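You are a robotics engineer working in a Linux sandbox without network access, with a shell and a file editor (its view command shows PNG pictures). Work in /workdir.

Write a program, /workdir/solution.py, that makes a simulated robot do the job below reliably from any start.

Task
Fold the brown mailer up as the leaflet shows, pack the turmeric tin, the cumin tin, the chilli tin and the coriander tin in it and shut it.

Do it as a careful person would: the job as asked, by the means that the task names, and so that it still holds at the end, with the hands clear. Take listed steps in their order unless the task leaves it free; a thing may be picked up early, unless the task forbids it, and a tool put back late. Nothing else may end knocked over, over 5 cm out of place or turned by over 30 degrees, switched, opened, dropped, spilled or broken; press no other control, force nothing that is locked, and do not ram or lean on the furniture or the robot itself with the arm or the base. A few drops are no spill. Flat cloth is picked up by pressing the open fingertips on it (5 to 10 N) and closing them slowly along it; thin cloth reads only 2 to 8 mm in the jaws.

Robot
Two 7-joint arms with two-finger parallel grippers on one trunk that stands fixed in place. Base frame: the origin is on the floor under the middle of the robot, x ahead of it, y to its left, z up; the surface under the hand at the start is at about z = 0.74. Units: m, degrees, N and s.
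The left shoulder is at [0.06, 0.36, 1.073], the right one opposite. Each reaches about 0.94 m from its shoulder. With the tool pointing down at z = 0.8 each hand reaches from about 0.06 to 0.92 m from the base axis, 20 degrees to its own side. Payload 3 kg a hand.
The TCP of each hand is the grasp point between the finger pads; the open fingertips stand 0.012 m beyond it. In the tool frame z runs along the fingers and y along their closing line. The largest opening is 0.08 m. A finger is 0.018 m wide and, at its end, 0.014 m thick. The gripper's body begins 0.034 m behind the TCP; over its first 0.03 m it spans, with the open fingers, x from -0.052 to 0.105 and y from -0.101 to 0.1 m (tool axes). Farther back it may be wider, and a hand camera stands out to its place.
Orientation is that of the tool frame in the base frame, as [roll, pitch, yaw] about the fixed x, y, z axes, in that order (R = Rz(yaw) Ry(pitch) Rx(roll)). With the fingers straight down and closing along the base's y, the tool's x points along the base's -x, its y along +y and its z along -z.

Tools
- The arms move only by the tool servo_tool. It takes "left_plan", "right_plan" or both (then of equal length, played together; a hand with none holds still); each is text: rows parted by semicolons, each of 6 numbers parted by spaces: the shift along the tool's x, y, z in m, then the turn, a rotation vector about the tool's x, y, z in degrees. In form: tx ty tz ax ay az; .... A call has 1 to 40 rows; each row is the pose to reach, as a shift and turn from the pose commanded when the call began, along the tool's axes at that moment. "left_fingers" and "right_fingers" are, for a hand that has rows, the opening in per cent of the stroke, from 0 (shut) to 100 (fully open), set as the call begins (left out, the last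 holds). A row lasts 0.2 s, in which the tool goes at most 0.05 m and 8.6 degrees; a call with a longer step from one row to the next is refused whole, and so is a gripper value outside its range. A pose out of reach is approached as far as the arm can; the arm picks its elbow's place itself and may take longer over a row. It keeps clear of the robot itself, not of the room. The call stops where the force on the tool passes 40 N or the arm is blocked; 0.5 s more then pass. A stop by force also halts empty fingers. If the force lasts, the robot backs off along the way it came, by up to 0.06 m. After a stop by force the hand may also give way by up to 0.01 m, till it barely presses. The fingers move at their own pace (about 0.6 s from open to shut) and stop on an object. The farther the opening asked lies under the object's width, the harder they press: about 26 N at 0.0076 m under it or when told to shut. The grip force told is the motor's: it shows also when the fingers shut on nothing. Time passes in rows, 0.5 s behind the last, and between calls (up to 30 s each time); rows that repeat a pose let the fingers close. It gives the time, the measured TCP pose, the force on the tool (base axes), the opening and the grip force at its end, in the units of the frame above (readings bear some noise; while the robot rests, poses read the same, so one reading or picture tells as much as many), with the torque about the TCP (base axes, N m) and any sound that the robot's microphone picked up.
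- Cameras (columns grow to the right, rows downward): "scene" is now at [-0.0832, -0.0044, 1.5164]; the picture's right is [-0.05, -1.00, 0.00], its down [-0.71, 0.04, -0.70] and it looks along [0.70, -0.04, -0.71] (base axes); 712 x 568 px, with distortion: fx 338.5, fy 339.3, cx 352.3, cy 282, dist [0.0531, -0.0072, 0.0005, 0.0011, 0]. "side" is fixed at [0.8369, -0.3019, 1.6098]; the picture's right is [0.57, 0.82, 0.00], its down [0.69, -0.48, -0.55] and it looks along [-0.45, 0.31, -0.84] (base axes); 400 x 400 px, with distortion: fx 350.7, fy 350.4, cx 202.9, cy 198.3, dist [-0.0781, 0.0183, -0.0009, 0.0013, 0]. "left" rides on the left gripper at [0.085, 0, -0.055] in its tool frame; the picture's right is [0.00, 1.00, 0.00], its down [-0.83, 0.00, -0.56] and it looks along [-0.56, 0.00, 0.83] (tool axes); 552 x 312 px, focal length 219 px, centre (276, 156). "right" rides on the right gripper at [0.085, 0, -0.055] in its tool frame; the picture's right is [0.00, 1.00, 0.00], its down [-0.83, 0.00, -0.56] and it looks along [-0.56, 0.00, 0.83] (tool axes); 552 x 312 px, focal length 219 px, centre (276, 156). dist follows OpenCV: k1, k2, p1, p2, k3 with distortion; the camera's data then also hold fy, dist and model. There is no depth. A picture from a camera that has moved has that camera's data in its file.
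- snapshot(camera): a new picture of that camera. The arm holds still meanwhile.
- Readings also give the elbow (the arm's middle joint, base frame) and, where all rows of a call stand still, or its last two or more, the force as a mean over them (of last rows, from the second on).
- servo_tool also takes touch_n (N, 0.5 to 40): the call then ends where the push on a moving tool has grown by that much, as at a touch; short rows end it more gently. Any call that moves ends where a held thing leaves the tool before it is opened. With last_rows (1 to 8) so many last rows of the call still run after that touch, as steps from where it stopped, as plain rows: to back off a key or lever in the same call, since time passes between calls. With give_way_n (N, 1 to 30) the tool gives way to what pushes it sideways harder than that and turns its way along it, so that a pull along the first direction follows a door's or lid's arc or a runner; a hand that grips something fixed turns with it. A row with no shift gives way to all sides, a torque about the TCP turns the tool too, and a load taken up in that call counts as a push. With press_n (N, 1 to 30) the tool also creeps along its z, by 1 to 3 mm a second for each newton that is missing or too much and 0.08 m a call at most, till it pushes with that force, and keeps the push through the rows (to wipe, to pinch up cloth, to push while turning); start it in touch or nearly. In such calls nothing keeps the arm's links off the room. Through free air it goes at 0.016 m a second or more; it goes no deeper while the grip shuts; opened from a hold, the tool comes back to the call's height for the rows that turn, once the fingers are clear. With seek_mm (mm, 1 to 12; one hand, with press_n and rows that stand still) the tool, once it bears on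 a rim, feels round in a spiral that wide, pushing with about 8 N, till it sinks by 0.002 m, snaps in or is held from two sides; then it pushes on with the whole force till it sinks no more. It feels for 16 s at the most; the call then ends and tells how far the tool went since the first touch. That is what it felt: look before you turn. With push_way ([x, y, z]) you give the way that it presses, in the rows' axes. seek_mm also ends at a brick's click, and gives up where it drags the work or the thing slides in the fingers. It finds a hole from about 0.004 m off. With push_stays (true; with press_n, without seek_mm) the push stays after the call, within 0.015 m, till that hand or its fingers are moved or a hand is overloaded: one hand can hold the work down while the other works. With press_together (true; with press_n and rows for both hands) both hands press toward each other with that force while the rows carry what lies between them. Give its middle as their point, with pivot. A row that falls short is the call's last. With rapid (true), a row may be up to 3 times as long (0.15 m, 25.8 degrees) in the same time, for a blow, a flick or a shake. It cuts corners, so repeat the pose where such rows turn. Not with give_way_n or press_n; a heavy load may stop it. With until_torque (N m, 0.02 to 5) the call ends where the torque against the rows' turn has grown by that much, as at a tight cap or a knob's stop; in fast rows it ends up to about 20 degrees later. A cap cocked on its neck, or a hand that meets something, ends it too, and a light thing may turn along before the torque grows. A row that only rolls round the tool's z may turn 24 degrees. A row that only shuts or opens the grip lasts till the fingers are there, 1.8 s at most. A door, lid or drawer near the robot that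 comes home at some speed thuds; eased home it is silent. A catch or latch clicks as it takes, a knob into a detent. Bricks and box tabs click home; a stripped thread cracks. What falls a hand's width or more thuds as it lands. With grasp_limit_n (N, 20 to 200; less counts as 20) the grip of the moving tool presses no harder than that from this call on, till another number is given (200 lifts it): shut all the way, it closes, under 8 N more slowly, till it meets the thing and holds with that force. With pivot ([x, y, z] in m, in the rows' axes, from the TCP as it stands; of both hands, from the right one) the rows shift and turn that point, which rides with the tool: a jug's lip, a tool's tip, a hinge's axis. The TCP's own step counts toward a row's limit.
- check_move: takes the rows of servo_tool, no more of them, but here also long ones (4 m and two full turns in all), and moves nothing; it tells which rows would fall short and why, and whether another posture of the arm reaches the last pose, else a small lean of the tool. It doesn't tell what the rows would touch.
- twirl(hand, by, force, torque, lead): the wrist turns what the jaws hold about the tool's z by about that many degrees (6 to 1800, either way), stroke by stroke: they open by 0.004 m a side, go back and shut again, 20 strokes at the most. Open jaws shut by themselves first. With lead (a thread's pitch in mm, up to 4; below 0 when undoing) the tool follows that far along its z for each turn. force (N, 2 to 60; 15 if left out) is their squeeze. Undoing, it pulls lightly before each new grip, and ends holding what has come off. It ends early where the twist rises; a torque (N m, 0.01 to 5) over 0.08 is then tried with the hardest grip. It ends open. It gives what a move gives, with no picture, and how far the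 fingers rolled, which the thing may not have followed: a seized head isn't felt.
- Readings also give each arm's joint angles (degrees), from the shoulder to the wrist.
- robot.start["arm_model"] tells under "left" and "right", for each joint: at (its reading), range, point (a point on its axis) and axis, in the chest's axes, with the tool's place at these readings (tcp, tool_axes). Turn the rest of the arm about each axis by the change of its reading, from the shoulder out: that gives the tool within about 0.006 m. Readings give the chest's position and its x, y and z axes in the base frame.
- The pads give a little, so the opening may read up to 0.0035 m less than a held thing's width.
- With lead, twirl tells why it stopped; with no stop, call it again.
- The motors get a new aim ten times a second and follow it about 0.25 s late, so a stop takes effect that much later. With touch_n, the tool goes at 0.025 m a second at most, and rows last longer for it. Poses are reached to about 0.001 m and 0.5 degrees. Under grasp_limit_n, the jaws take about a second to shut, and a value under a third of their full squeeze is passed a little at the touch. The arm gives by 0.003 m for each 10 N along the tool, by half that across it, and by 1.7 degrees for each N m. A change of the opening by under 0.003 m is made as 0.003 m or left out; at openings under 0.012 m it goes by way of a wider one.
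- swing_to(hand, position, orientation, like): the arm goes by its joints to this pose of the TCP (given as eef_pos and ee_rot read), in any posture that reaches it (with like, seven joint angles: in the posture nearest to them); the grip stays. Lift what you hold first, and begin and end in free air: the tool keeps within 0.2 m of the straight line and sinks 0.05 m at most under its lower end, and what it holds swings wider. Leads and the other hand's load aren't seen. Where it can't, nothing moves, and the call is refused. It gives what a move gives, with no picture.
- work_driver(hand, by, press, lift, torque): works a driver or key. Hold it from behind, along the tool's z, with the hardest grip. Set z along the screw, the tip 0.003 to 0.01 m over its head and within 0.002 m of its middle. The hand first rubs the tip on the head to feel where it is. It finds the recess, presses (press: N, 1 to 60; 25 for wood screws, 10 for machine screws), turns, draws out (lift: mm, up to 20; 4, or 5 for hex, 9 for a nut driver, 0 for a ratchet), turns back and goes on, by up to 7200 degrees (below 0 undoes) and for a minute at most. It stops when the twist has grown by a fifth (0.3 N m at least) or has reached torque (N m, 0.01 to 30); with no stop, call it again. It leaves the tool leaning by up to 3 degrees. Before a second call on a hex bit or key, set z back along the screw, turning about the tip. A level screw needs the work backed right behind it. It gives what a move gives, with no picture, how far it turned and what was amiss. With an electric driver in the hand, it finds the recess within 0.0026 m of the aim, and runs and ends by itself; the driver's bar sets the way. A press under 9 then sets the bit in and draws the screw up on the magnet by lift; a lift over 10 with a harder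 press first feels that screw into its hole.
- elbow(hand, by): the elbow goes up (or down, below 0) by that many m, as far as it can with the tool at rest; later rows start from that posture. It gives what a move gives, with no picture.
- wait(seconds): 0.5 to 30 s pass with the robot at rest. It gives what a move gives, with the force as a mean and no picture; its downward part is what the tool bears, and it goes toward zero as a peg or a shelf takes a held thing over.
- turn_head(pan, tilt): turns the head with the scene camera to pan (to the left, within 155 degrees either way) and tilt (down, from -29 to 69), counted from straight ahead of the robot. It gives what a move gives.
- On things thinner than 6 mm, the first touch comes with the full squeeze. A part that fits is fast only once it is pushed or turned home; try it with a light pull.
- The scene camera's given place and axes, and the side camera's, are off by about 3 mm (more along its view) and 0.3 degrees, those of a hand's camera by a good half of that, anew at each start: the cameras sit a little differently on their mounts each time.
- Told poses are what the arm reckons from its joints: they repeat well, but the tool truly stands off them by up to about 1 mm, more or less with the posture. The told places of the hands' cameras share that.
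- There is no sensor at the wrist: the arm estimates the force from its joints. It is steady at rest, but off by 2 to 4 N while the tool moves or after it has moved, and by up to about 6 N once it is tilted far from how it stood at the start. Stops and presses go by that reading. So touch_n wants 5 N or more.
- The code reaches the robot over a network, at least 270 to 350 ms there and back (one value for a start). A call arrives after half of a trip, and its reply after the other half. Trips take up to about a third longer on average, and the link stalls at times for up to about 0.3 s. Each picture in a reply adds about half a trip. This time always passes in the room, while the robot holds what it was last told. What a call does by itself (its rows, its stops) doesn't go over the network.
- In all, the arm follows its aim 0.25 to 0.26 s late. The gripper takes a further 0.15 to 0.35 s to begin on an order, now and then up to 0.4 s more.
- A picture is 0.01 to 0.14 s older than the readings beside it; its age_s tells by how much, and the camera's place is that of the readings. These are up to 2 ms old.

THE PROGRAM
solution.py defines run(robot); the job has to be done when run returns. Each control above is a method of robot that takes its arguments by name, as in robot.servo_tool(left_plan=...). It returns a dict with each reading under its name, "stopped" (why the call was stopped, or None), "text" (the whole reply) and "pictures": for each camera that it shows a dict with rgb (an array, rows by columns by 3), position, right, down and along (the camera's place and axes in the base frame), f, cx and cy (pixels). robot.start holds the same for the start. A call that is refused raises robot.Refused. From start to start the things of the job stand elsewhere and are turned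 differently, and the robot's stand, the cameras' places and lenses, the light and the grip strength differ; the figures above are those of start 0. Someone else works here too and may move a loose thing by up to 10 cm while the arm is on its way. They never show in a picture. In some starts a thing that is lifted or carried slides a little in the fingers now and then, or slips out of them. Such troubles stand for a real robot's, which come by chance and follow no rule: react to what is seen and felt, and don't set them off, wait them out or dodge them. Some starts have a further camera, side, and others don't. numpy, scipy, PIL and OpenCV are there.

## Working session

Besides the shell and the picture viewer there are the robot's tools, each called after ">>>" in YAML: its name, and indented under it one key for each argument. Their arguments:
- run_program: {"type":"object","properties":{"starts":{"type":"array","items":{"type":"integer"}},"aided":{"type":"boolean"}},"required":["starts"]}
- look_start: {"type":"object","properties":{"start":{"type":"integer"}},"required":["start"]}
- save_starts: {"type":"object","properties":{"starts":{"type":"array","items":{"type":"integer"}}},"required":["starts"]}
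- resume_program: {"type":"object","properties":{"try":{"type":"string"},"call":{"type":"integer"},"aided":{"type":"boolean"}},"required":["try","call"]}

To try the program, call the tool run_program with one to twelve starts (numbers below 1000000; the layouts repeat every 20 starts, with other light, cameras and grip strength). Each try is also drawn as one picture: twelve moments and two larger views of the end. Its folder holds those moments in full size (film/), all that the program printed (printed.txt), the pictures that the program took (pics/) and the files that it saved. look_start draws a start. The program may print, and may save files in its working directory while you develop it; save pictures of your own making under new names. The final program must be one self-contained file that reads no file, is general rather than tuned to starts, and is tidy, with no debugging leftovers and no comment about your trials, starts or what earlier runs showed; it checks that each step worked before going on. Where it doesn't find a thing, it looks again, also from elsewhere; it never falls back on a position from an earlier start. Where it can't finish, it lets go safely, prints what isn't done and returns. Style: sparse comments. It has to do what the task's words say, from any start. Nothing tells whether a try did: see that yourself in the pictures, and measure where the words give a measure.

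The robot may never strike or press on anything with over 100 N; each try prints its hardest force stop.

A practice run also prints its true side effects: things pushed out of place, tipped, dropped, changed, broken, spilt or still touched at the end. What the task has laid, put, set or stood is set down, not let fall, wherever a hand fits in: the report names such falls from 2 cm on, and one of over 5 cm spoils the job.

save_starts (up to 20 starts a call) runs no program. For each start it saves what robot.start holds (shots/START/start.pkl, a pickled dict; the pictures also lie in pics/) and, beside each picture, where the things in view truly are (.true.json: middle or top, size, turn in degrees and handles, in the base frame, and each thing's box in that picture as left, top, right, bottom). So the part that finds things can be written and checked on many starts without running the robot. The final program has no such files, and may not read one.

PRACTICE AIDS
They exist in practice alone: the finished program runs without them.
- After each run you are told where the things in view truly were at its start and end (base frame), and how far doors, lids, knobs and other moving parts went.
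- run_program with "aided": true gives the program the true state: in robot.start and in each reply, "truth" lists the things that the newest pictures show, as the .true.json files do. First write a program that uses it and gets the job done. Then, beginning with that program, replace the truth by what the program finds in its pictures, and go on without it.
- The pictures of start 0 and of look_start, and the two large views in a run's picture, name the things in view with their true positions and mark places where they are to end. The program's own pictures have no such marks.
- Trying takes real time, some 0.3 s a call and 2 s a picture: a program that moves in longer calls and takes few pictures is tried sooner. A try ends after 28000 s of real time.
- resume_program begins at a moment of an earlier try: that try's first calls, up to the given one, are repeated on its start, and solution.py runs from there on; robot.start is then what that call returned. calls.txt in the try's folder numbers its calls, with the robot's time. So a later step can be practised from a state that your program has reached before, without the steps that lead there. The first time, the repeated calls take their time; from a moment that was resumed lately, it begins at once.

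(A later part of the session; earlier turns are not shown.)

View /workdir/pics/all0.png

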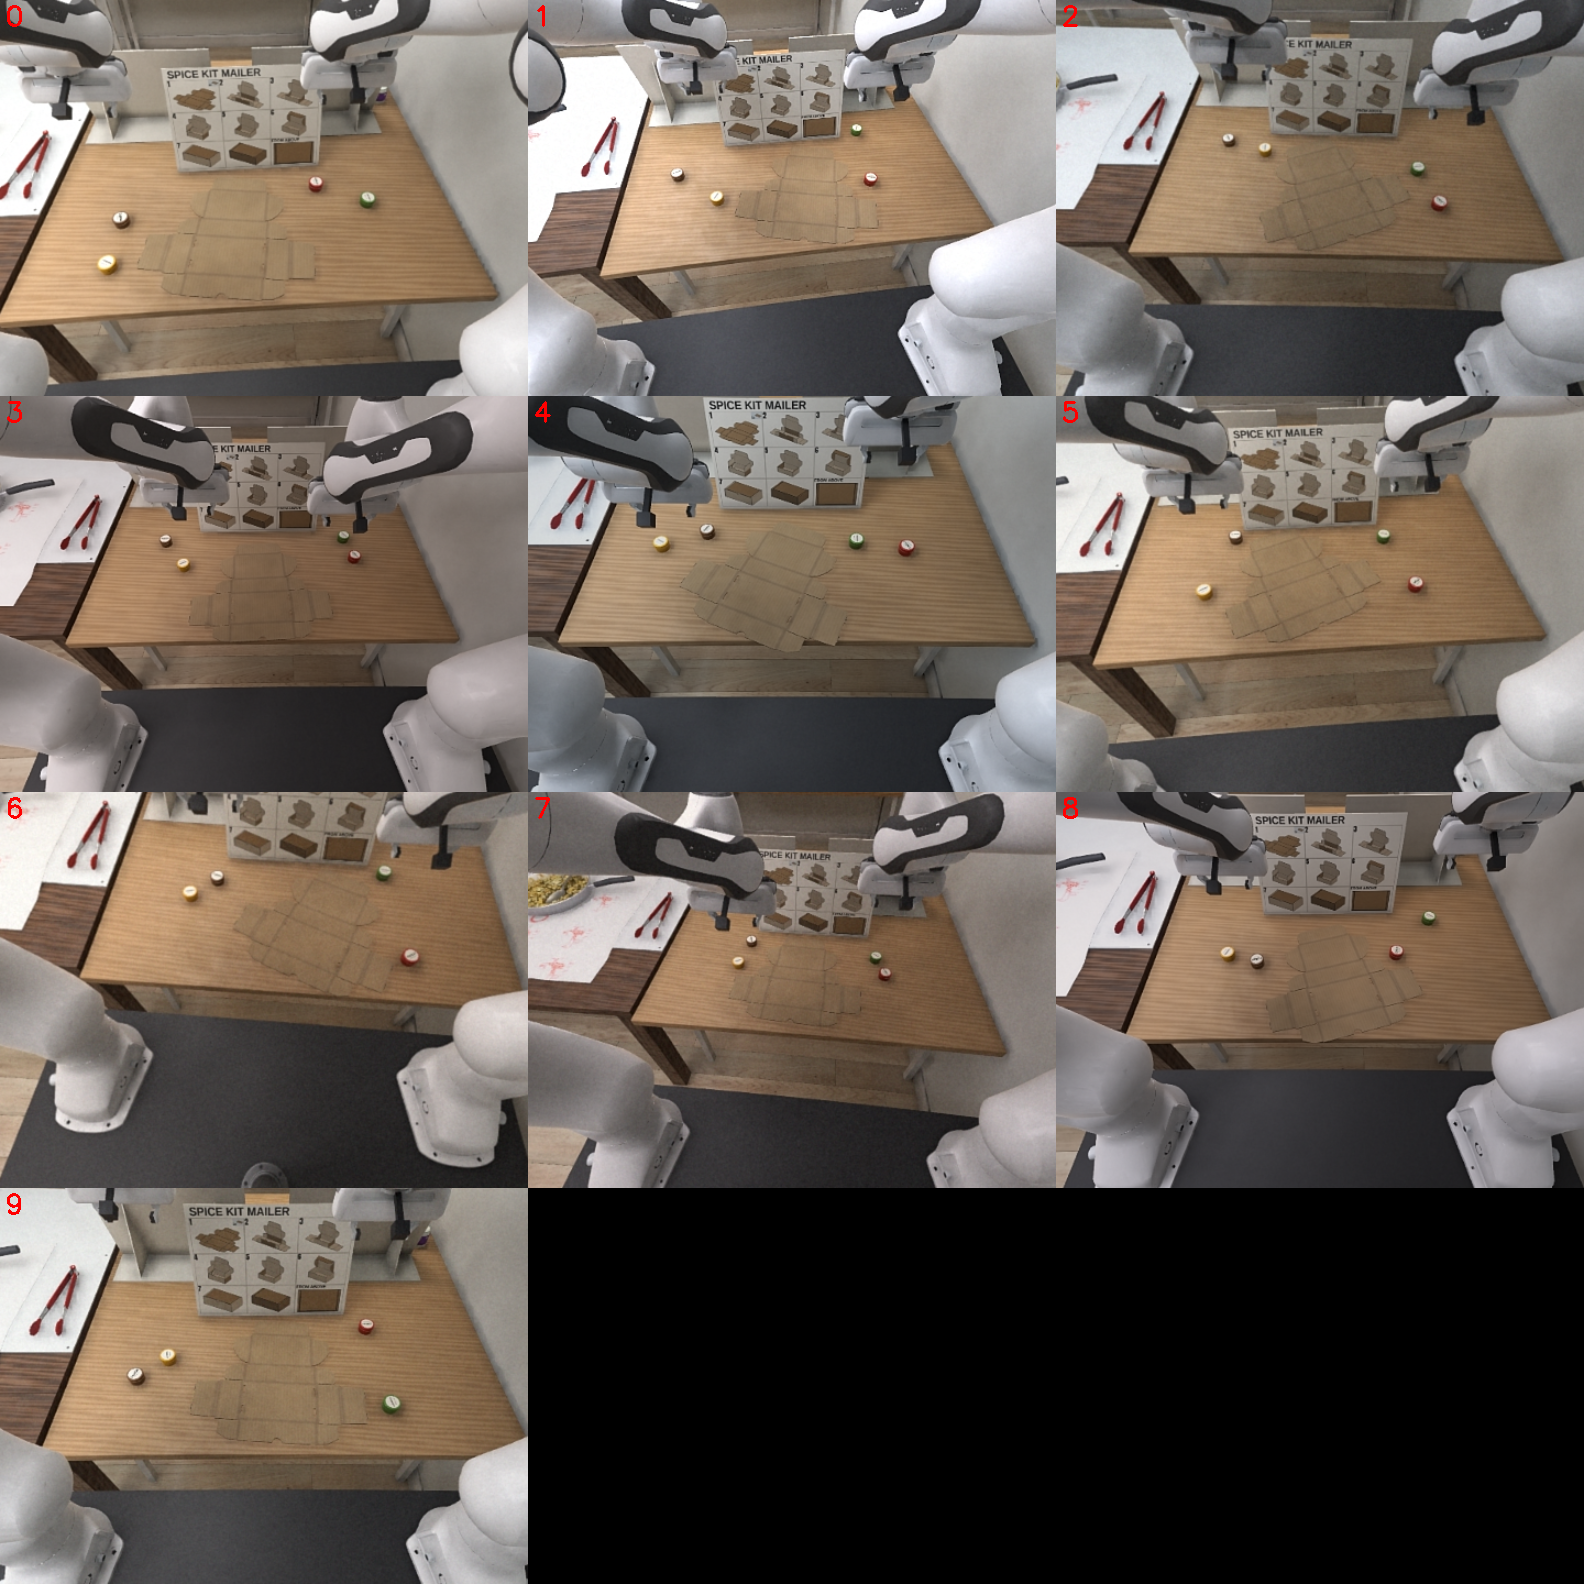

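View /workdir/pics/all1.png

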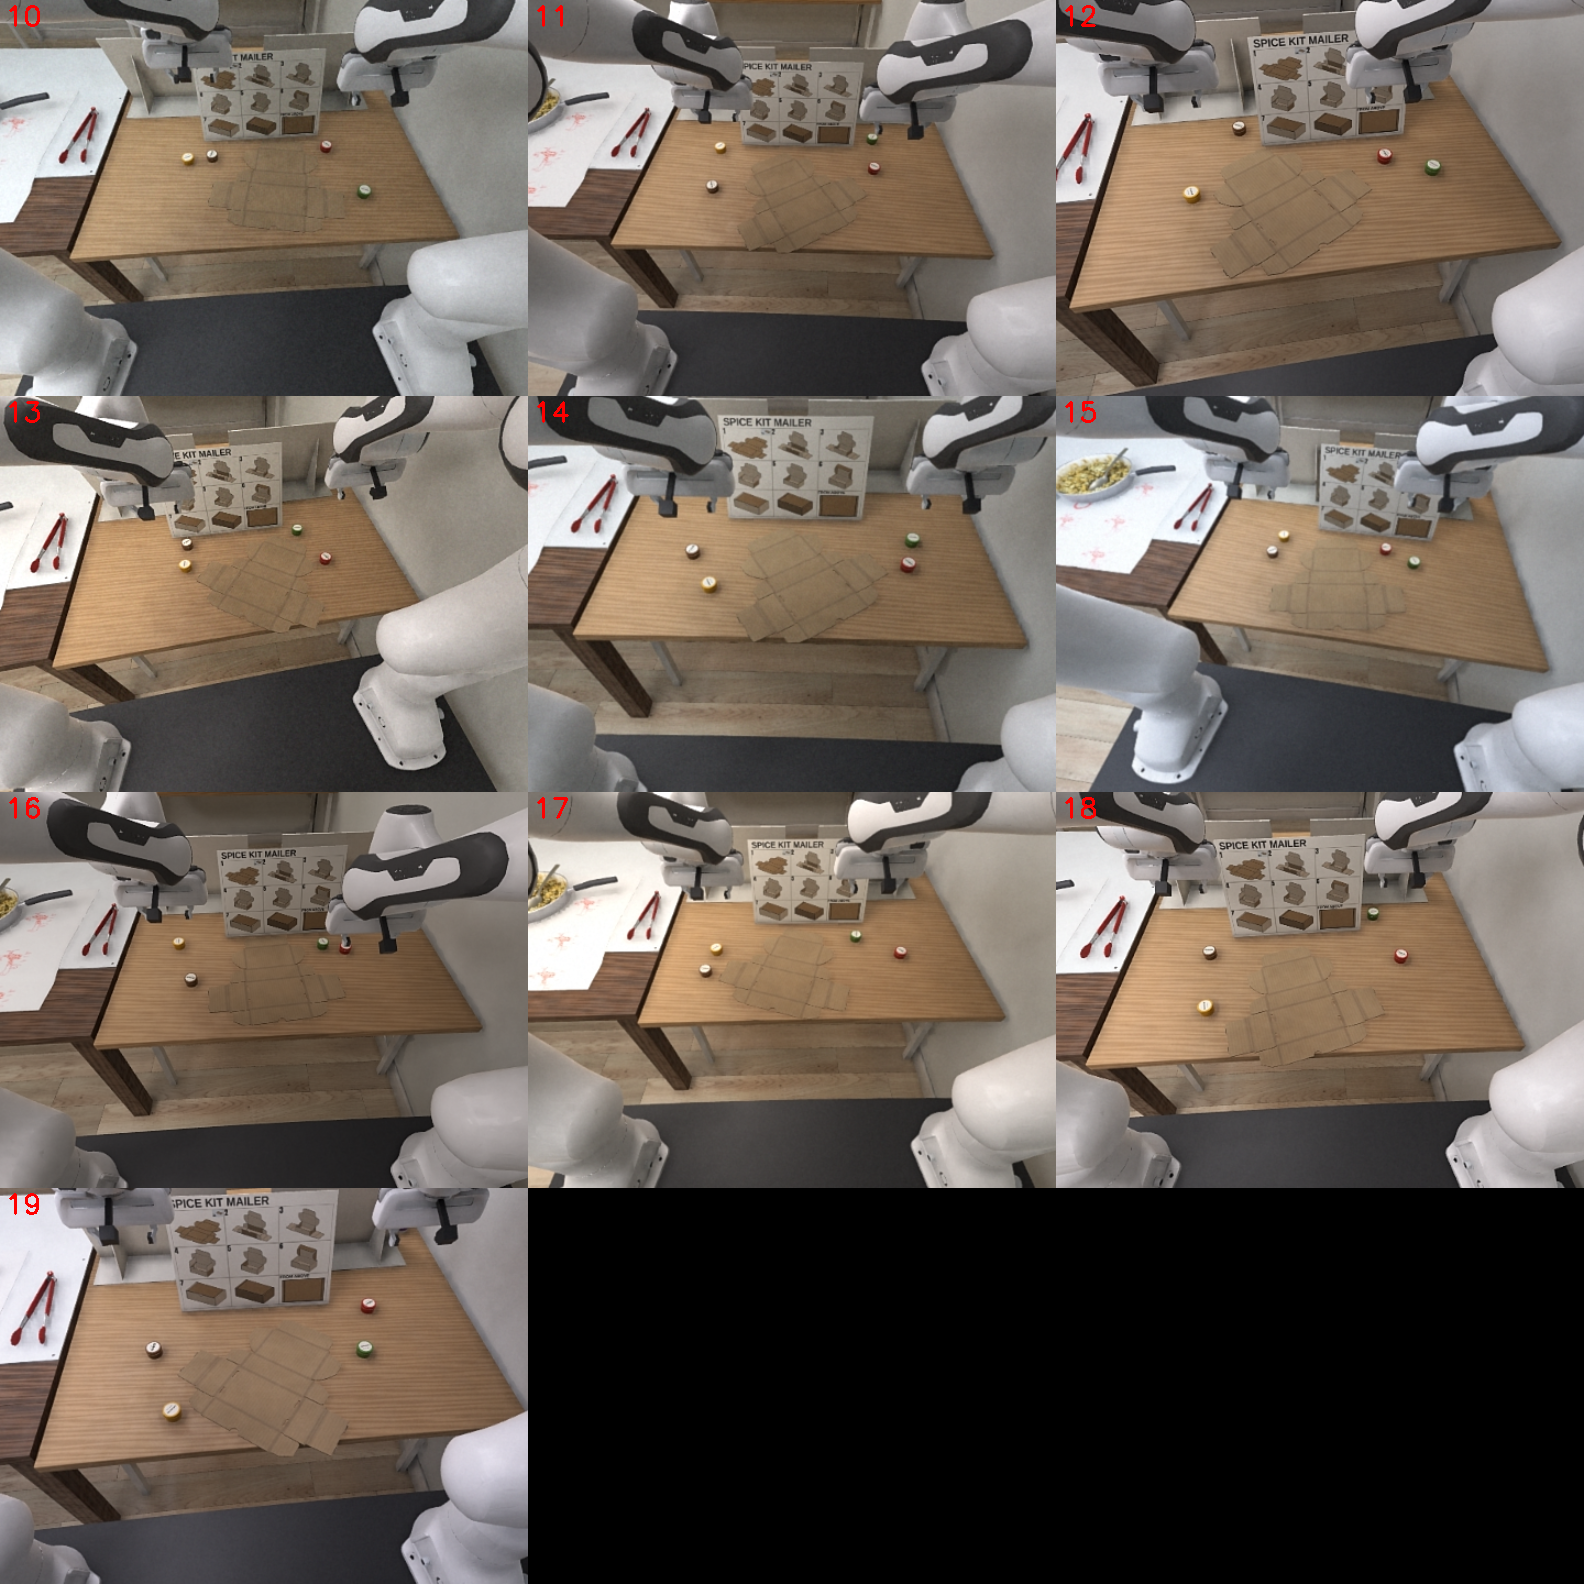

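```bash
cd /workdir; cat > solution.py <<'E'
import numpy as np, json, os, sys
from scipy.spatial.transform import Rotation as Rot
def run(robot):
    print(os.getcwd(), os.listdir('.'), sys.version)
    print(robot.start.keys())
    print(json.dumps(robot.start['truth']))
    # look at leaflet: camera along = -0.56 x + 0.83 z tool
    def R(pitch,yaw=0):
        return (Rot.from_euler('z',yaw,degrees=True)*Rot.from_euler('y',-pitch,degrees=True)*Rot.from_euler('y',180,degrees=True))
    def go(h,p,r):
        o=robot.swing_to(hand=h,position=list(p),orientation=list(r.as_euler('xyz',degrees=True)))
        print(o['text'],list(o['pictures']))
    go('right',[0.45,-0.35,1.05],R(0))
    go('left',[0.58,0.10,1.0],R(25))
    o=robot.snapshot(camera='left'); print(o['text']); print(o.keys())
    go('left',[0.60,0.0,0.95],R(25))
    o=robot.snapshot(camera='left')
    go('left',[0.60,-0.08,0.99],R(25))
    o=robot.snapshot(camera='left')
    go('left',[0.42,0.064,0.92],R(-30))
    o=robot.snapshot(camera='left')
    go('left',[0.58,0.064,0.92],R(-30))
    o=robot.snapshot(camera='left')
    go('left',[0.42,0.17,0.84],R(-30))
    o=robot.snapshot(camera='left')
    print(json.dumps(o['truth']))
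    o=robot.servo_tool(left_plan='0 0 -0.01 0 0 0',left_fingers=0)
    print(o['text'],list(o['pictures']))
    o=robot.snapshot(camera='scene')
    o=robot.snapshot(camera='side')
    o=robot.check_move(left_plan='0 0 -0.01 0 0 0; 0 0 -0.9 0 0 0')
    print(o)
E
```

```text
(no output)
```

>>> run_program:
  starts: [0]
  aided: true

```text
start 0: the program ran to its end; ended at 21 s after 17 calls; force stops 0; side effects: none; picture: runs/002_start0/film.png
truly, at the start (base frame, m): brown mailer middle [0.42, 0.064, 0.741], turned -97.0 degrees; turmeric tin middle [0.405, 0.341, 0.753], turned -118.0 degrees; brown mailer inside top [0.424, 0.063, 0.743], turned -97.0 degrees; cumin tin middle [0.537, 0.339, 0.753], turned -164.0 degrees; chilli tin middle [0.635, -0.182, 0.753], turned -173.0 degrees; coriander tin middle [0.569, -0.312, 0.753], turned -176.0 degrees; leaflet middle [0.779, 0.008, 0.887], turned -89.0 degrees; brown mailer right lid wing middle [0.568, -0.058, 0.741], turned to 0.0 degrees (shut 90.0, open 0.0); brown mailer left inner wall middle [0.443, 0.244, 0.741], turned to 0.0 degrees (shut 90.0, open 0.0); brown mailer left back ear middle [0.514, 0.166, 0.741], turned to 0.0 degrees (shut 90.0, open 0.0); brown mailer left lid wing middle [0.594, 0.144, 0.741], turned to 0.0 degrees (shut 90.0, open 0.0); leaflet middle [0.931, -0.225, 0.885], turned 90.0 degrees; brown mailer left wall top middle [0.439, 0.214, 0.741], turned to 0.0 degrees (shut 90.0, open 0.0); brown mailer right back ear middle [0.485, -0.059, 0.741], turned to 0.0 degrees (shut 90.0, open 0.0); brown mailer left outer wall middle [0.435, 0.184, 0.741], turned to -0.0 degrees (shut 90.0, open 0.0); brown mailer tuck flap middle [0.656, 0.034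, 0.741], turned to -0.0 degrees (shut 90.0, open 0.0)
truly, at the end (base frame, m): brown mailer middle [0.42, 0.064, 0.741], turned -97.0 degrees; turmeric tin middle [0.405, 0.341, 0.753], turned -118.0 degrees; brown mailer inside top [0.424, 0.063, 0.743], turned -97.0 degrees; cumin tin middle [0.537, 0.339, 0.753], turned -164.0 degrees; chilli tin middle [0.635, -0.182, 0.753], turned -173.0 degrees; coriander tin middle [0.569, -0.312, 0.753], turned -176.0 degrees; brown mailer left outer wall middle [0.435, 0.184, 0.741], turned to -0.0 degrees (shut 90.0, open 0.0); brown mailer left wall top middle [0.439, 0.214, 0.741], turned to 0.0 degrees (shut 90.0, open 0.0); brown mailer left front ear middle [0.355, 0.186, 0.741], turned to -0.0 degrees (shut 90.0, open 0.0); brown mailer left inner wall middle [0.443, 0.244, 0.741], turned to 0.0 degrees (shut 90.0, open 0.0); brown mailer left back ear middle [0.514, 0.166, 0.741], turned to 0.0 degrees (shut 90.0, open 0.0); brown mailer front wall middle [0.34, 0.074, 0.741], turned to 0.0 degrees (shut 90.0, open 0.0); brown mailer back wall middle [0.501, 0.053, 0.741], turned to -0.0 degrees (shut 90.0, open 0.0); brown mailer left lid wing middle [0.594, 0.144, 0.741], turned to 0.0 degrees (shut 90.0, open 0.0); brown mailer lid middle [0.58, 0.043, 0.741], turned to -0.0 degrees (shut 90.0, open 0.0); brown mailer right outer wall middle [0.405, -0.056, 0.741], turned to -0.0 degrees (shut 90.0, open 0.0)
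truly, parts that move: brown mailer right lid wing turns from 90 (shut) to 0 (open) degrees: 0 at the start, 0 to 0 on the way, 0 at the end; brown mailer left inner wall turns from 90 (shut) to 0 (open) degrees: 0 at the start, 0 to 0 on the way, 0 at the end; brown mailer left back ear turns from 90 (shut) to 0 (open) degrees: 0 at the start, 0 to 0 on the way, 0 at the end; brown mailer left lid wing turns from 90 (shut) to 0 (open) degrees: 0 at the start, 0 to 0 on the way, 0 at the end; brown mailer left wall top turns from 90 (shut) to 0 (open) degrees: 0 at the start, 0 to 0 on the way, 0 at the end; brown mailer right back ear turns from 90 (shut) to 0 (open) degrees: 0 at the start, 0 to 0 on the way, 0 at the end; brown mailer left outer wall turns from 90 (shut) to 0 (open) degrees: -0 at the start, -0 to -0 on the way, -0 at the end; brown mailer tuck flap turns from 90 (shut) to 0 (open) degrees: -0 at the start, -0 to -0 on the way, -0 at the end
.142, 0.081], 'yaw': -97.0}, {'name': 'cumin tin', 'centre': [0.537, 0.339, 0.753], 'size': [0.04, 0.04, 0.026], 'yaw': -164.0, 'tilt': 0, 'foot_top_z': [0.74, 0.766]}, {'name': 'chilli tin', 'centre': [0.635, -0.182, 0.753], 'size': [0.04, 0.04, 0.026], 'yaw': -173.0, 'tilt': 0, 'foot_top_z': [0.74, 0.766]}, {'name': 'coriander tin', 'centre': [0.569, -0.312, 0.753], 'size': [0.04, 0.04, 0.026], 'yaw': -176.0, 'tilt': 0, 'foot_top_z': [0.74, 0.766]}, {'name': 'brown mailer left outer wall', 'centre': [0.435, 0.184, 0.741], 'moves': 'turns', 'axis': [0.99, -0.13, 0.0], 'pivot': [0.432, 0.156, 0.741], 'now': -0.0, 'shut_open': [90.0, 0.0]}, {'name': 'brown mailer left wall top', 'centre': [0.439, 0.214, 0.741], 'moves': 'turns', 'axis': [0.99, -0.13, 0.0], 'pivot': [0.439, 0.211, 0.741], 'now': 0.0, 'shut_open': [90.0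, 0.0]}, {'name': 'brown mailer left front ear', 'centre': [0.355, 0.186, 0.741], 'handles': [[0.361, 0.204, 0.741]], 'moves': 'turns', 'axis': [0.99, -0.13, 0.0], 'pivot': [0.35, 0.163, 0.741], 'now': -0.0, 'shut_open': [90.0, 0.0]}, {'name': 'brown mailer left inner wall', 'centre': [0.443, 0.244, 0.741], 'handles': [[0.445, 0.263, 0.741]], 'moves': 'turns', 'axis': [0.99, -0.13, 0.0], 'pivot': [0.44, 0.217, 0.741], 'now': 0.0, 'shut_open': [90.0, 0.0]}, {'name': 'brown mailer left back ear', 'centre': [0.514, 0.166, 0.741], 'handles': [[0.512, 0.185, 0.741]], 'moves': 'turns', 'axis': [0.99, -0.13, 0.0], 'pivot': [0.513, 0.142, 0.741], 'now': 0.0, 'shut_open': [90.0, 0.0]}, {'name': 'brown mailer front wall', 'centre': [0.34, 0.074, 0.741], 'moves': 'turns', 'axis': [0.13, 0.99, 0.0], 'pivot': [0.367, 0.07, 0.741], 'now': 0.0, 'shut_open': [90.0, 0.0]}, {'name': 'brown mailer back wall', 'centre': [0.501, 0.053, 0.741], 'moves': 'turns', 'axis': [-0.13, -0.99, 0.0], 'pivot': [0.474, 0.057, 0.741], 'now': -0.0, 'shut_open': [90.0, 0.0]}, {'name': 'brown mailer left lid wing', 'centre': [0.594, 0.144, 0.741], 'handles': [[0.607, 0.161, 0.741]], 'moves': 'turns', 'axis': [0.99, -0.13, 0.0], 'pivot': [0.589, 0.125, 0.741], 'now': 0.0, 'shut_open': [90.0, 0.0]}, {'name': 'brown mailer lid', 'centre': [0.58, 0.043, 0.741], 'moves': 'turns', 'axis': [-0.13, -0.99, 0.0], 'pivot': [0.528, 0.05, 0.741], 'now': -0.0, 'shut_open': [90.0, 0.0]}, {'name': 'brown mailer right outer wall', 'centre': [0.405, -0.056, 0.741], 'moves': 'turns', 'axis': [-0.99, 0.13, 0.0], 'pivot': [0.409, -0.029, 0.741], 'now': -0.0, 'shut_open': [90.0, 0.0]}], 'pictures': {}}
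```

```bash
cd /workdir/runs/002_start0; ls . pics film; cat calls.txt; head -c 1500 printed.txt; echo; echo ......; grep -v "^\[{" printed.txt | tail -42 | cut -c1-900
```

```text
.:
calls.txt
film
film.png
pics
printed.txt
solution.py

film:
00_0s.png
01_0s.png
02_5s.png
03_5s.png
04_12s.png
05_12s.png
06_17s.png
07_17s.png
08_20s.png
09_20s.png
10_21s.png
11_21s.png

pics:
000_left.json
000_left.png
000_right.json
000_right.png
000_scene.json
000_scene.png
000_side.json
000_side.png
003_left.json
003_left.png
006_left.json
006_left.png
008_left.json
008_left.png
011_left.json
011_left.png
013_left.json
013_left.png
016_left.json
016_left.png
018_scene.json
018_scene.png
019_side.json
019_side.png
1 2.7 s swing_to
2 5.0 s swing_to
3 5.4 s snapshot
4 7.1 s swing_to
5 7.6 s snapshot
6 9.2 s swing_to
7 9.6 s snapshot
8 11.7 s swing_to
9 12.1 s snapshot
10 14.3 s swing_to
11 14.7 s snapshot
12 17.4 s swing_to
13 17.8 s snapshot
14 19.6 s servo_tool
15 20.1 s snapshot
16 20.7 s snapshot
17 21.2 s check_move
/workdir/runs/002_start0 ['.link', 'solution.py', 'printed.txt', 'pics'] 3.13.15 (main, Aug  5 2026, 12:25:43) [GCC 15.3.0]
dict_keys(['stopped', 'text', 'time', 'left_eef_pos', 'left_ee_rot', 'left_force', 'left_wrist_torque', 'left_width', 'left_finger_force', 'left_joint angles', 'left_elbow', 'right_eef_pos', 'right_ee_rot', 'right_force', 'right_wrist_torque', 'right_width', 'right_finger_force', 'right_joint angles', 'right_elbow', 'chest position', 'chest axes', 'head pan, tilt', 'truth', 'pictures', 'arm_model'])
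[{"name": "brown mailer", "centre": [0.42, 0.064, 0.741], "size": [0.186, 0.108, 0.003], "yaw": -97.0, "tilt": 0, "foot_top_z": [0.74, 0.743]}, {"name": "turmeric tin", "centre": [0.405, 0.341, 0.753], "size": [0.04, 0.04, 0.026], "yaw": -118.0, "tilt": 0, "foot_top_z": [0.74, 0.766]}, {"name": "brown mailer inside", "top": [0.424, 0.063, 0.743], "size": [0.142, 0.081], "yaw": -97.0}, {"name": "cumin tin", "centre": [0.537, 0.339, 0.753], "size": [0.04, 0.04, 0.026], "yaw": -164.0, "tilt": 0, "foot_top_z": [0.74, 0.766]}, {"name": "chilli tin", "centre": [0.635, -0.182, 0.753], "size": [0.04, 0.04, 0.026], "yaw": -173.0, "tilt": 0, "foot_top_z": [0.74, 0.766]}, {"name": "coriander tin", "centre": [0.569, -0.312, 0.753], "size": [0.04, 0.04, 0.026], "yaw": -176.0, "tilt": 0, "foot_top_z": [0.74, 0.766]}, {"name": "leaflet", "centre": [0.779, 0.008, 0.887], "size": [0.42, 0.121, 0.295], "yaw": -89.0, "tilt": 0, "foot_top_z": [0.74, 1.035]}, {"name": "brown mail
......
time: 17.4
left_eef_pos: [0.4198, 0.1702, 0.8401]
left_ee_rot: [-179.8, -29.9, -179.8]
left_force: [1.7, 0.1, 1.5]
left_wrist_torque: [-0.05, -0.07, -0.02]
left_width: 0.0801
left_finger_force: 0.1
left_joint angles: [22.3, 15.3, 1.1, 135.2, 13.5, 57.9, 13.6]
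left_elbow: [0.21, 0.2972, 1.356]
right_eef_pos: [0.4506, -0.3494, 1.05]
right_ee_rot: [-180.0, 0.0, -180.0]
right_force: [0.7, 0.1, 0.0]
right_wrist_torque: [0.02, 0.2, 0.23]
right_width: 0.0801
right_finger_force: 0.0
right_joint angles: [-2.5, -26.3, 3.9, 148.6, 2.1, 57.6, -0.1]
right_elbow: [-0.006, -0.352, 1.3929]
chest position: [-0.0001, 0.0001, 1.073]
chest axes: [[1.0, 0.0001, 0.0], [-0.0001, 1.0, -0.0001], [0.0, 0.0001, 1.0]]
head pan, tilt: [-3.1, 45.4] []
time: 19.6
left_eef_pos: [0.4249, 0.17, 0.8489]
left_ee_rot: [-179.9, -30.0, 179.8]
left_force: [1.1, 1.1, -0.4]
left_wrist_torque: [-0.25, 0.09, 0.04]
left_width: 0.0
left_finger_force: 19.0
left_joint angles: [22.2, 14.8, 1.0, 134.2, 12.9, 59.6, 13.7]
left_elbow: [0.208, 0.2982, 1.3568]
right_eef_pos: [0.4506, -0.3496, 1.05]
right_ee_rot: [-180.0, 0.0, -180.0]
right_force: [0.6, 0.0, 0.0]
right_wrist_torque: [0.05, 0.2, 0.23]
right_width: 0.0801
right_finger_force: 0.0
right_joint angles: [-2.5, -26.3, 3.9, 148.6, 2.1, 57.6, -0.1]
right_elbow: [-0.006, -0.352, 1.3929]
left joints allow a turn about the tool's z of: [230.0, -110.0]
chest position: [-0.0, -0.0, 1.073]
chest axes: [[1.0, 0.0, 0.0], [0.0, 1.0, 0.0], [0.0, 0.0, 1.0]]
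head pan, tilt: [-3.1, 45.4] []
{'stopped': None, 'text': 'left hand would fall short: row 2 (row 2: the arm is stretched; short by 0.485 m and 0.0 degrees; no clear posture reaches the last pose from here)', 'left hand would fall short': 'row 2 (row 2: the arm is stretched; short by 0.485 m and 0.0 degrees; no clear posture reaches the last pose from here)', 'truth': [{'name': 'brown mailer', 'centre': [0.42, 0.064, 0.741], 'size': [0.186, 0.108, 0.003], 'yaw': -97.0, 'tilt': 0, 'foot_top_z': [0.74, 0.743]}, {'name': 'turmeric tin', 'centre': [0.405, 0.341, 0.753], 'size': [0.04, 0.04, 0.026], 'yaw': -118.0, 'tilt': 0, 'foot_top_z': [0.74, 0.766]}, {'name': 'brown mailer inside', 'top': [0.424, 0.063, 0.743], 'size': [0.142, 0.081], 'yaw': -97.0}, {'name': 'cumin tin', 'centre': [0.537, 0.339, 0.753], 'size': [0.04, 0.04, 0.026], 'yaw': -164.0, 'tilt': 0, 'foot_top_z': [0.74, 0.766]}, {'name': 'chilli tin', 'centre': 
```

View /workdir/runs/002_start0/film.png

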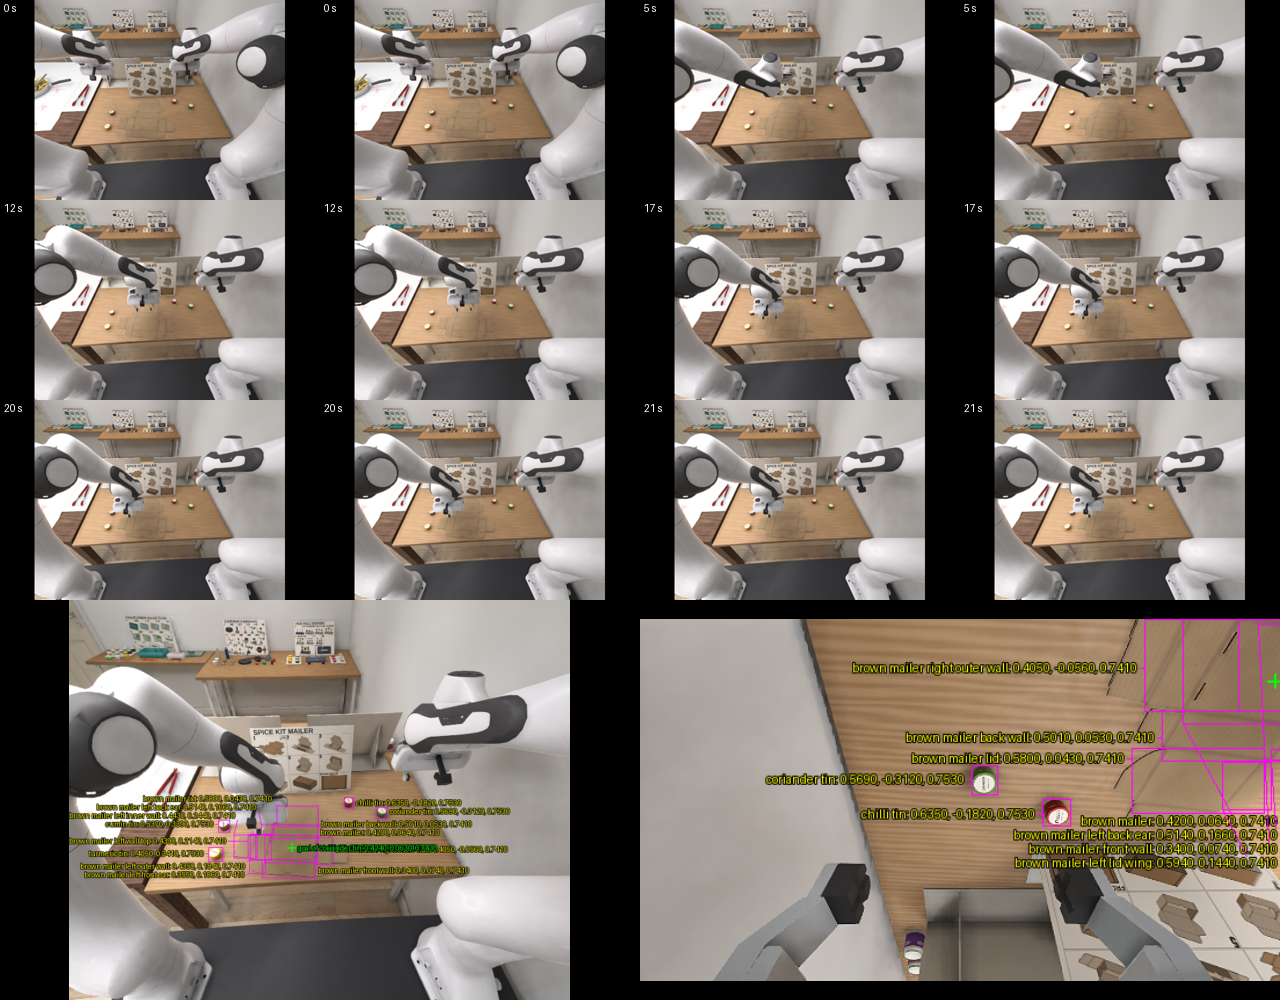

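```bash
cd /workdir/runs/002_start0/pics; python3 -c "
import cv2,numpy as np
f=lambda n,s=2.5: cv2.resize(cv2.imread(n)[::-1,::-1],None,fx=s,fy=s,interpolation=cv2.INTER_CUBIC)
cv2.imwrite('/workdir/pics/a.png',np.vstack([f('006_left.png'),f('008_left.png')]))
cv2.imwrite('/workdir/pics/b.png',np.vstack([f('011_left.png',2.2),f('013_left.png',2.2),f('016_left.png',2.2)]))
"
```

```text
(no output)
```

View /workdir/pics/a.png

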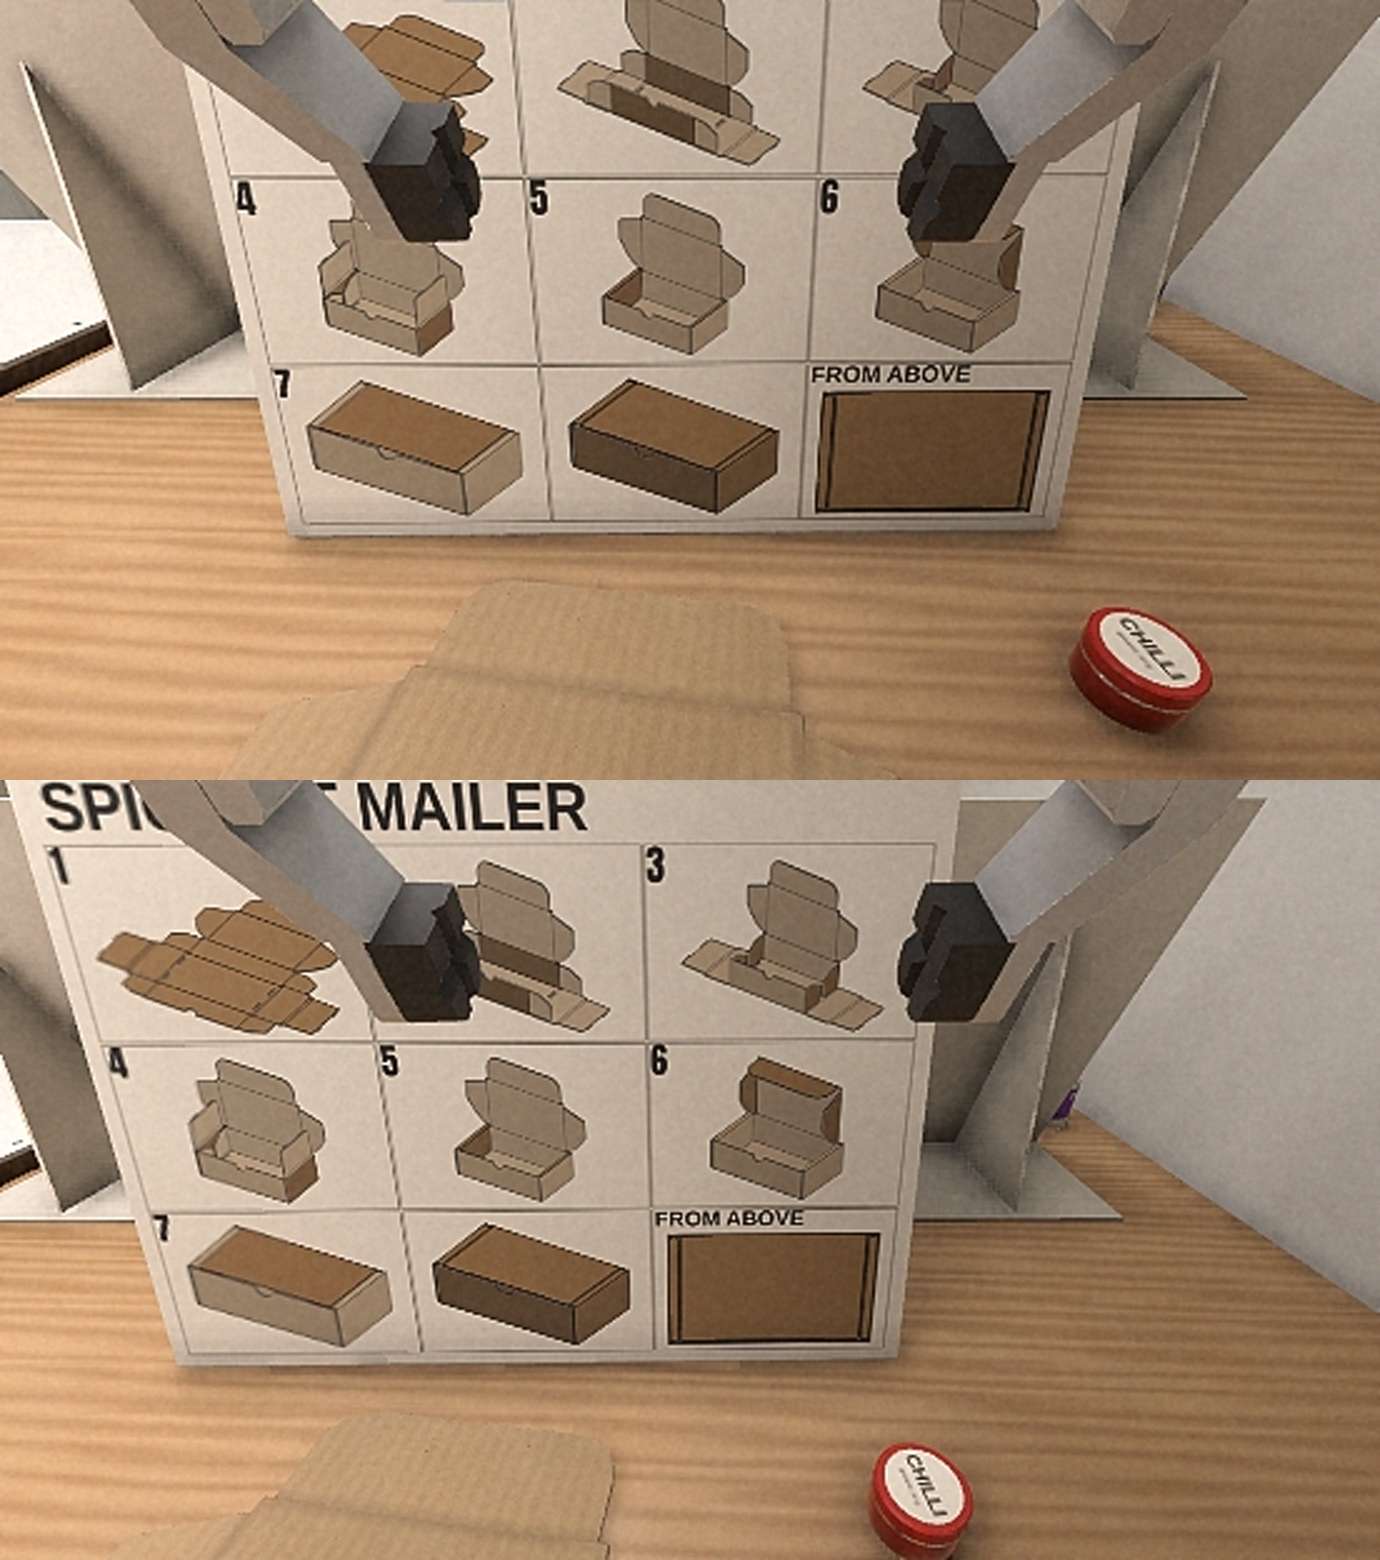

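View /workdir/pics/b.png

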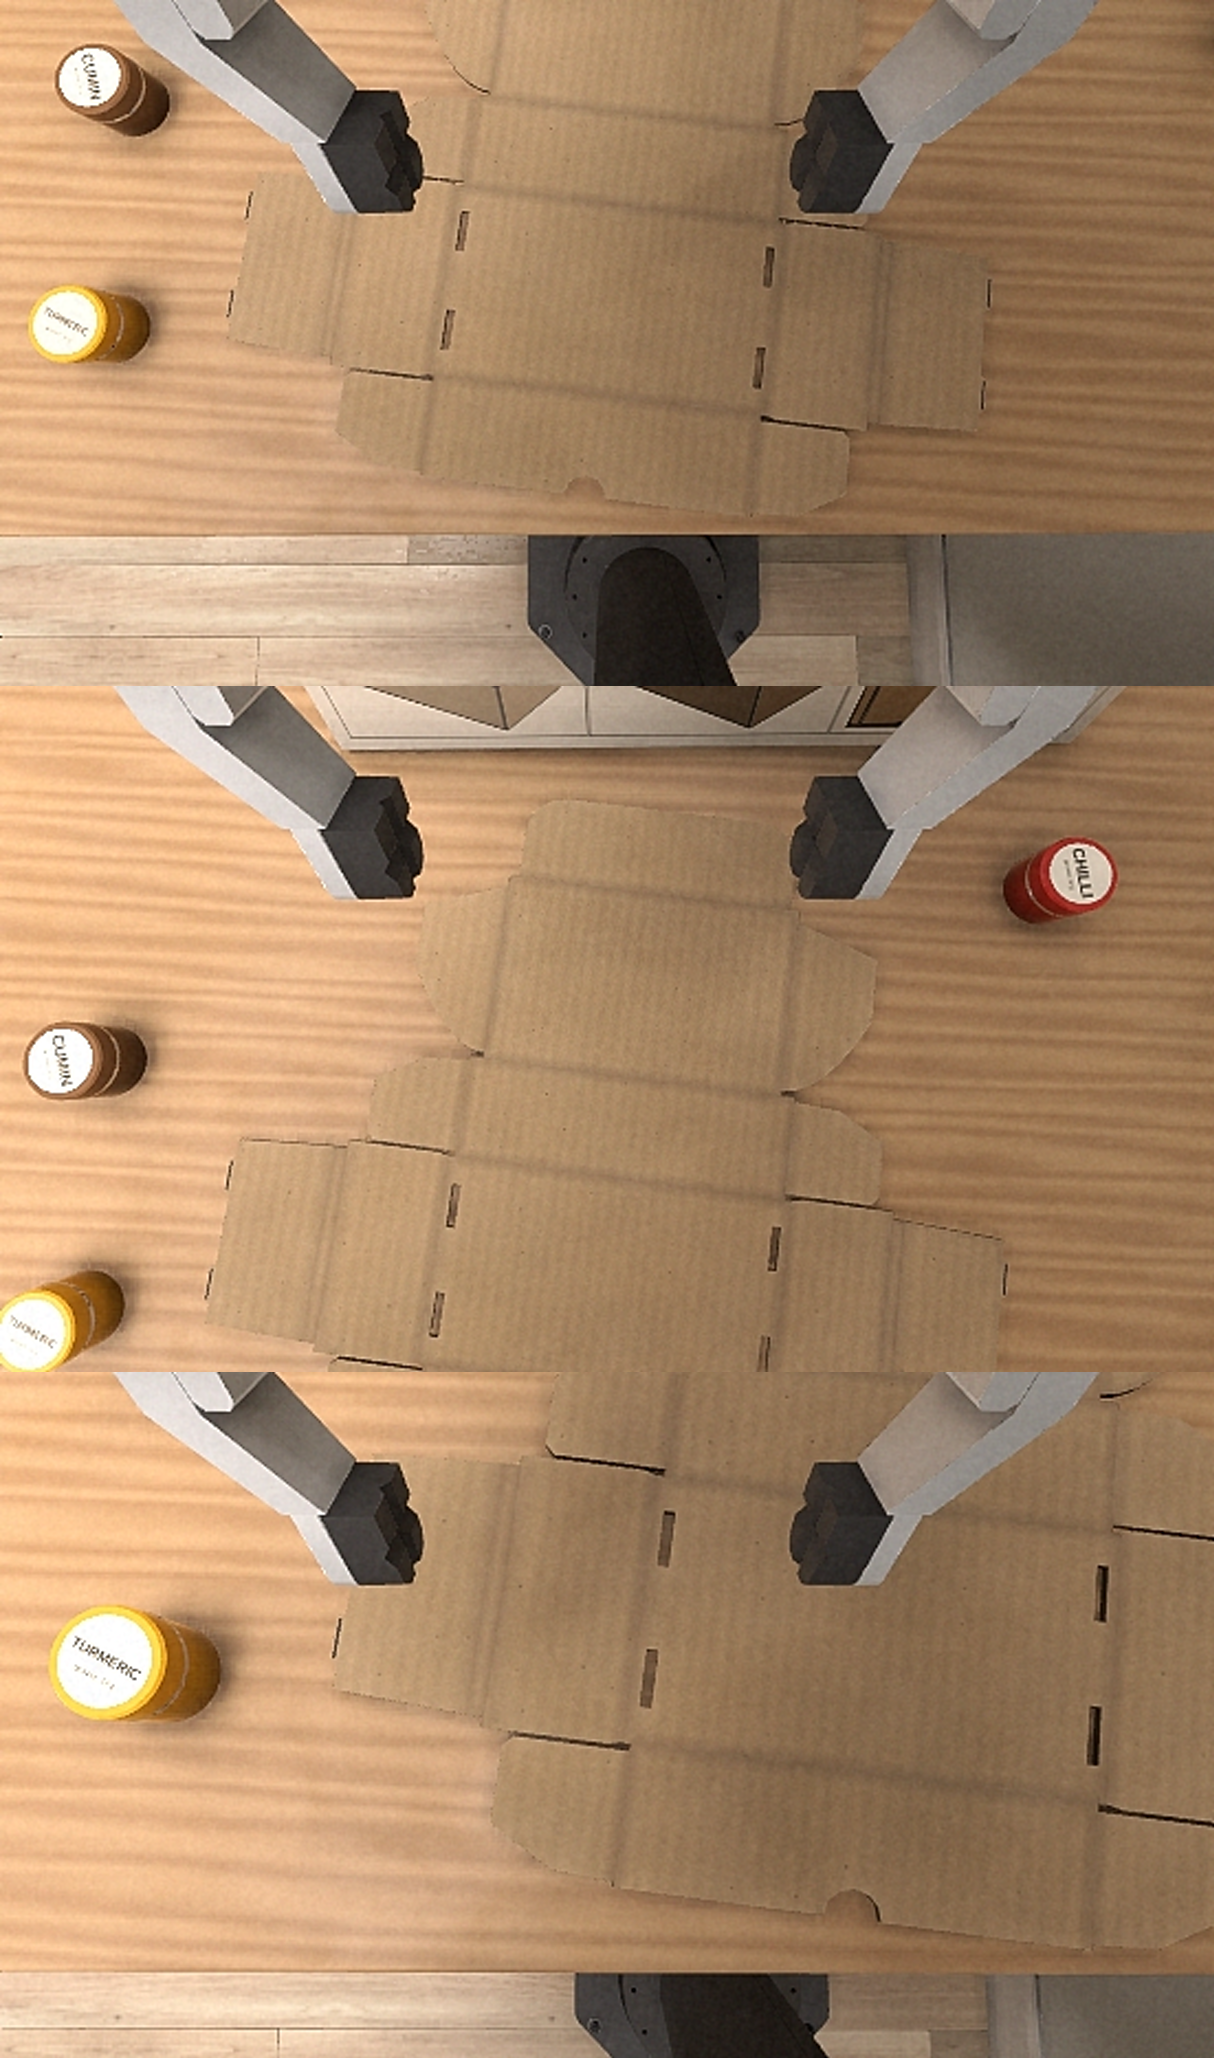

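```bash
cd /workdir; pip list 2>/dev/null | head -30; mkdir -p dev; cat > dev/util.py <<'E'
import json,cv2,numpy as np
def load(path):
    p=json.load(open(path.replace('.png','.json')))
    p={k:(np.array(v) if isinstance(v,list) else v) for k,v in p.items()}
    p['rgb']=cv2.imread(path)[:,:,::-1].copy()
    return p
def project(p,P):
    d=np.asarray(P)-p['position']
    z=d@p['along']; x=d@p['right']/z; y=d@p['down']/z
    if 'dist' in p:
        k1,k2,p1,p2,k3=p['dist']; r=x*x+y*y; g=1+r*(k1+r*(k2+r*k3))
        x,y=x*g+2*p1*x*y+p2*(r+2*x*x),y*g+p1*(r+2*y*y)+2*p2*x*y
    return np.stack([p['cx']+p['f']*x,p['cy']+p.get('fy',p['f'])*y],-1)
E
python3 - <<'E'
import sys; sys.path.insert(0,'/workdir/dev')
from util import *
a=np.radians(-7.4); c=np.array([0.4203,0.0637]); U=np.array([np.cos(a),np.sin(a)]); V=np.array([-U[1],U[0]])
s=4000
us=np.arange(0.28,-0.13,-1/s); vs=np.arange(0.22,-0.02,-1/s)
uu,vv=np.meshgrid(us,vs,indexing='ij')
P=np.dstack([c[0]+uu*U[0]+vv*V[0],c[1]+uu*U[1]+vv*V[1],0.743+0*uu])
ims=[]
for n in ['011','013','016']:
    p=load(f'/workdir/runs/002_start0/pics/{n}_left.png')
    q=project(p,P).astype(np.float32)-0.5
    ims.append(cv2.remap(p['rgb'][:,:,::-1].copy(),q[...,0],q[...,1],cv2.INTER_CUBIC))
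im=np.where((uu>0.0)[...,None],ims[1],ims[0]).copy()
for u in np.arange(-0.12,0.28,0.02):
    r=int((0.28-u)*s); cv2.putText(im,f'{u*1000:.0f}',(0,r),0,0.45,(255,0,0),1)
    for v in np.arange(0,0.22,0.02): cv2.circle(im,(int((0.22-v)*s),r),1,(255,0,0),-1)
for v in np.arange(0,0.22,0.02): cv2.putText(im,f'{v*1000:.0f}',(int((0.22-v)*s),12),0,0.45,(255,0,0),1)
cv2.imwrite('/workdir/pics/a.png',im)
E
```

```text
(no output)
```

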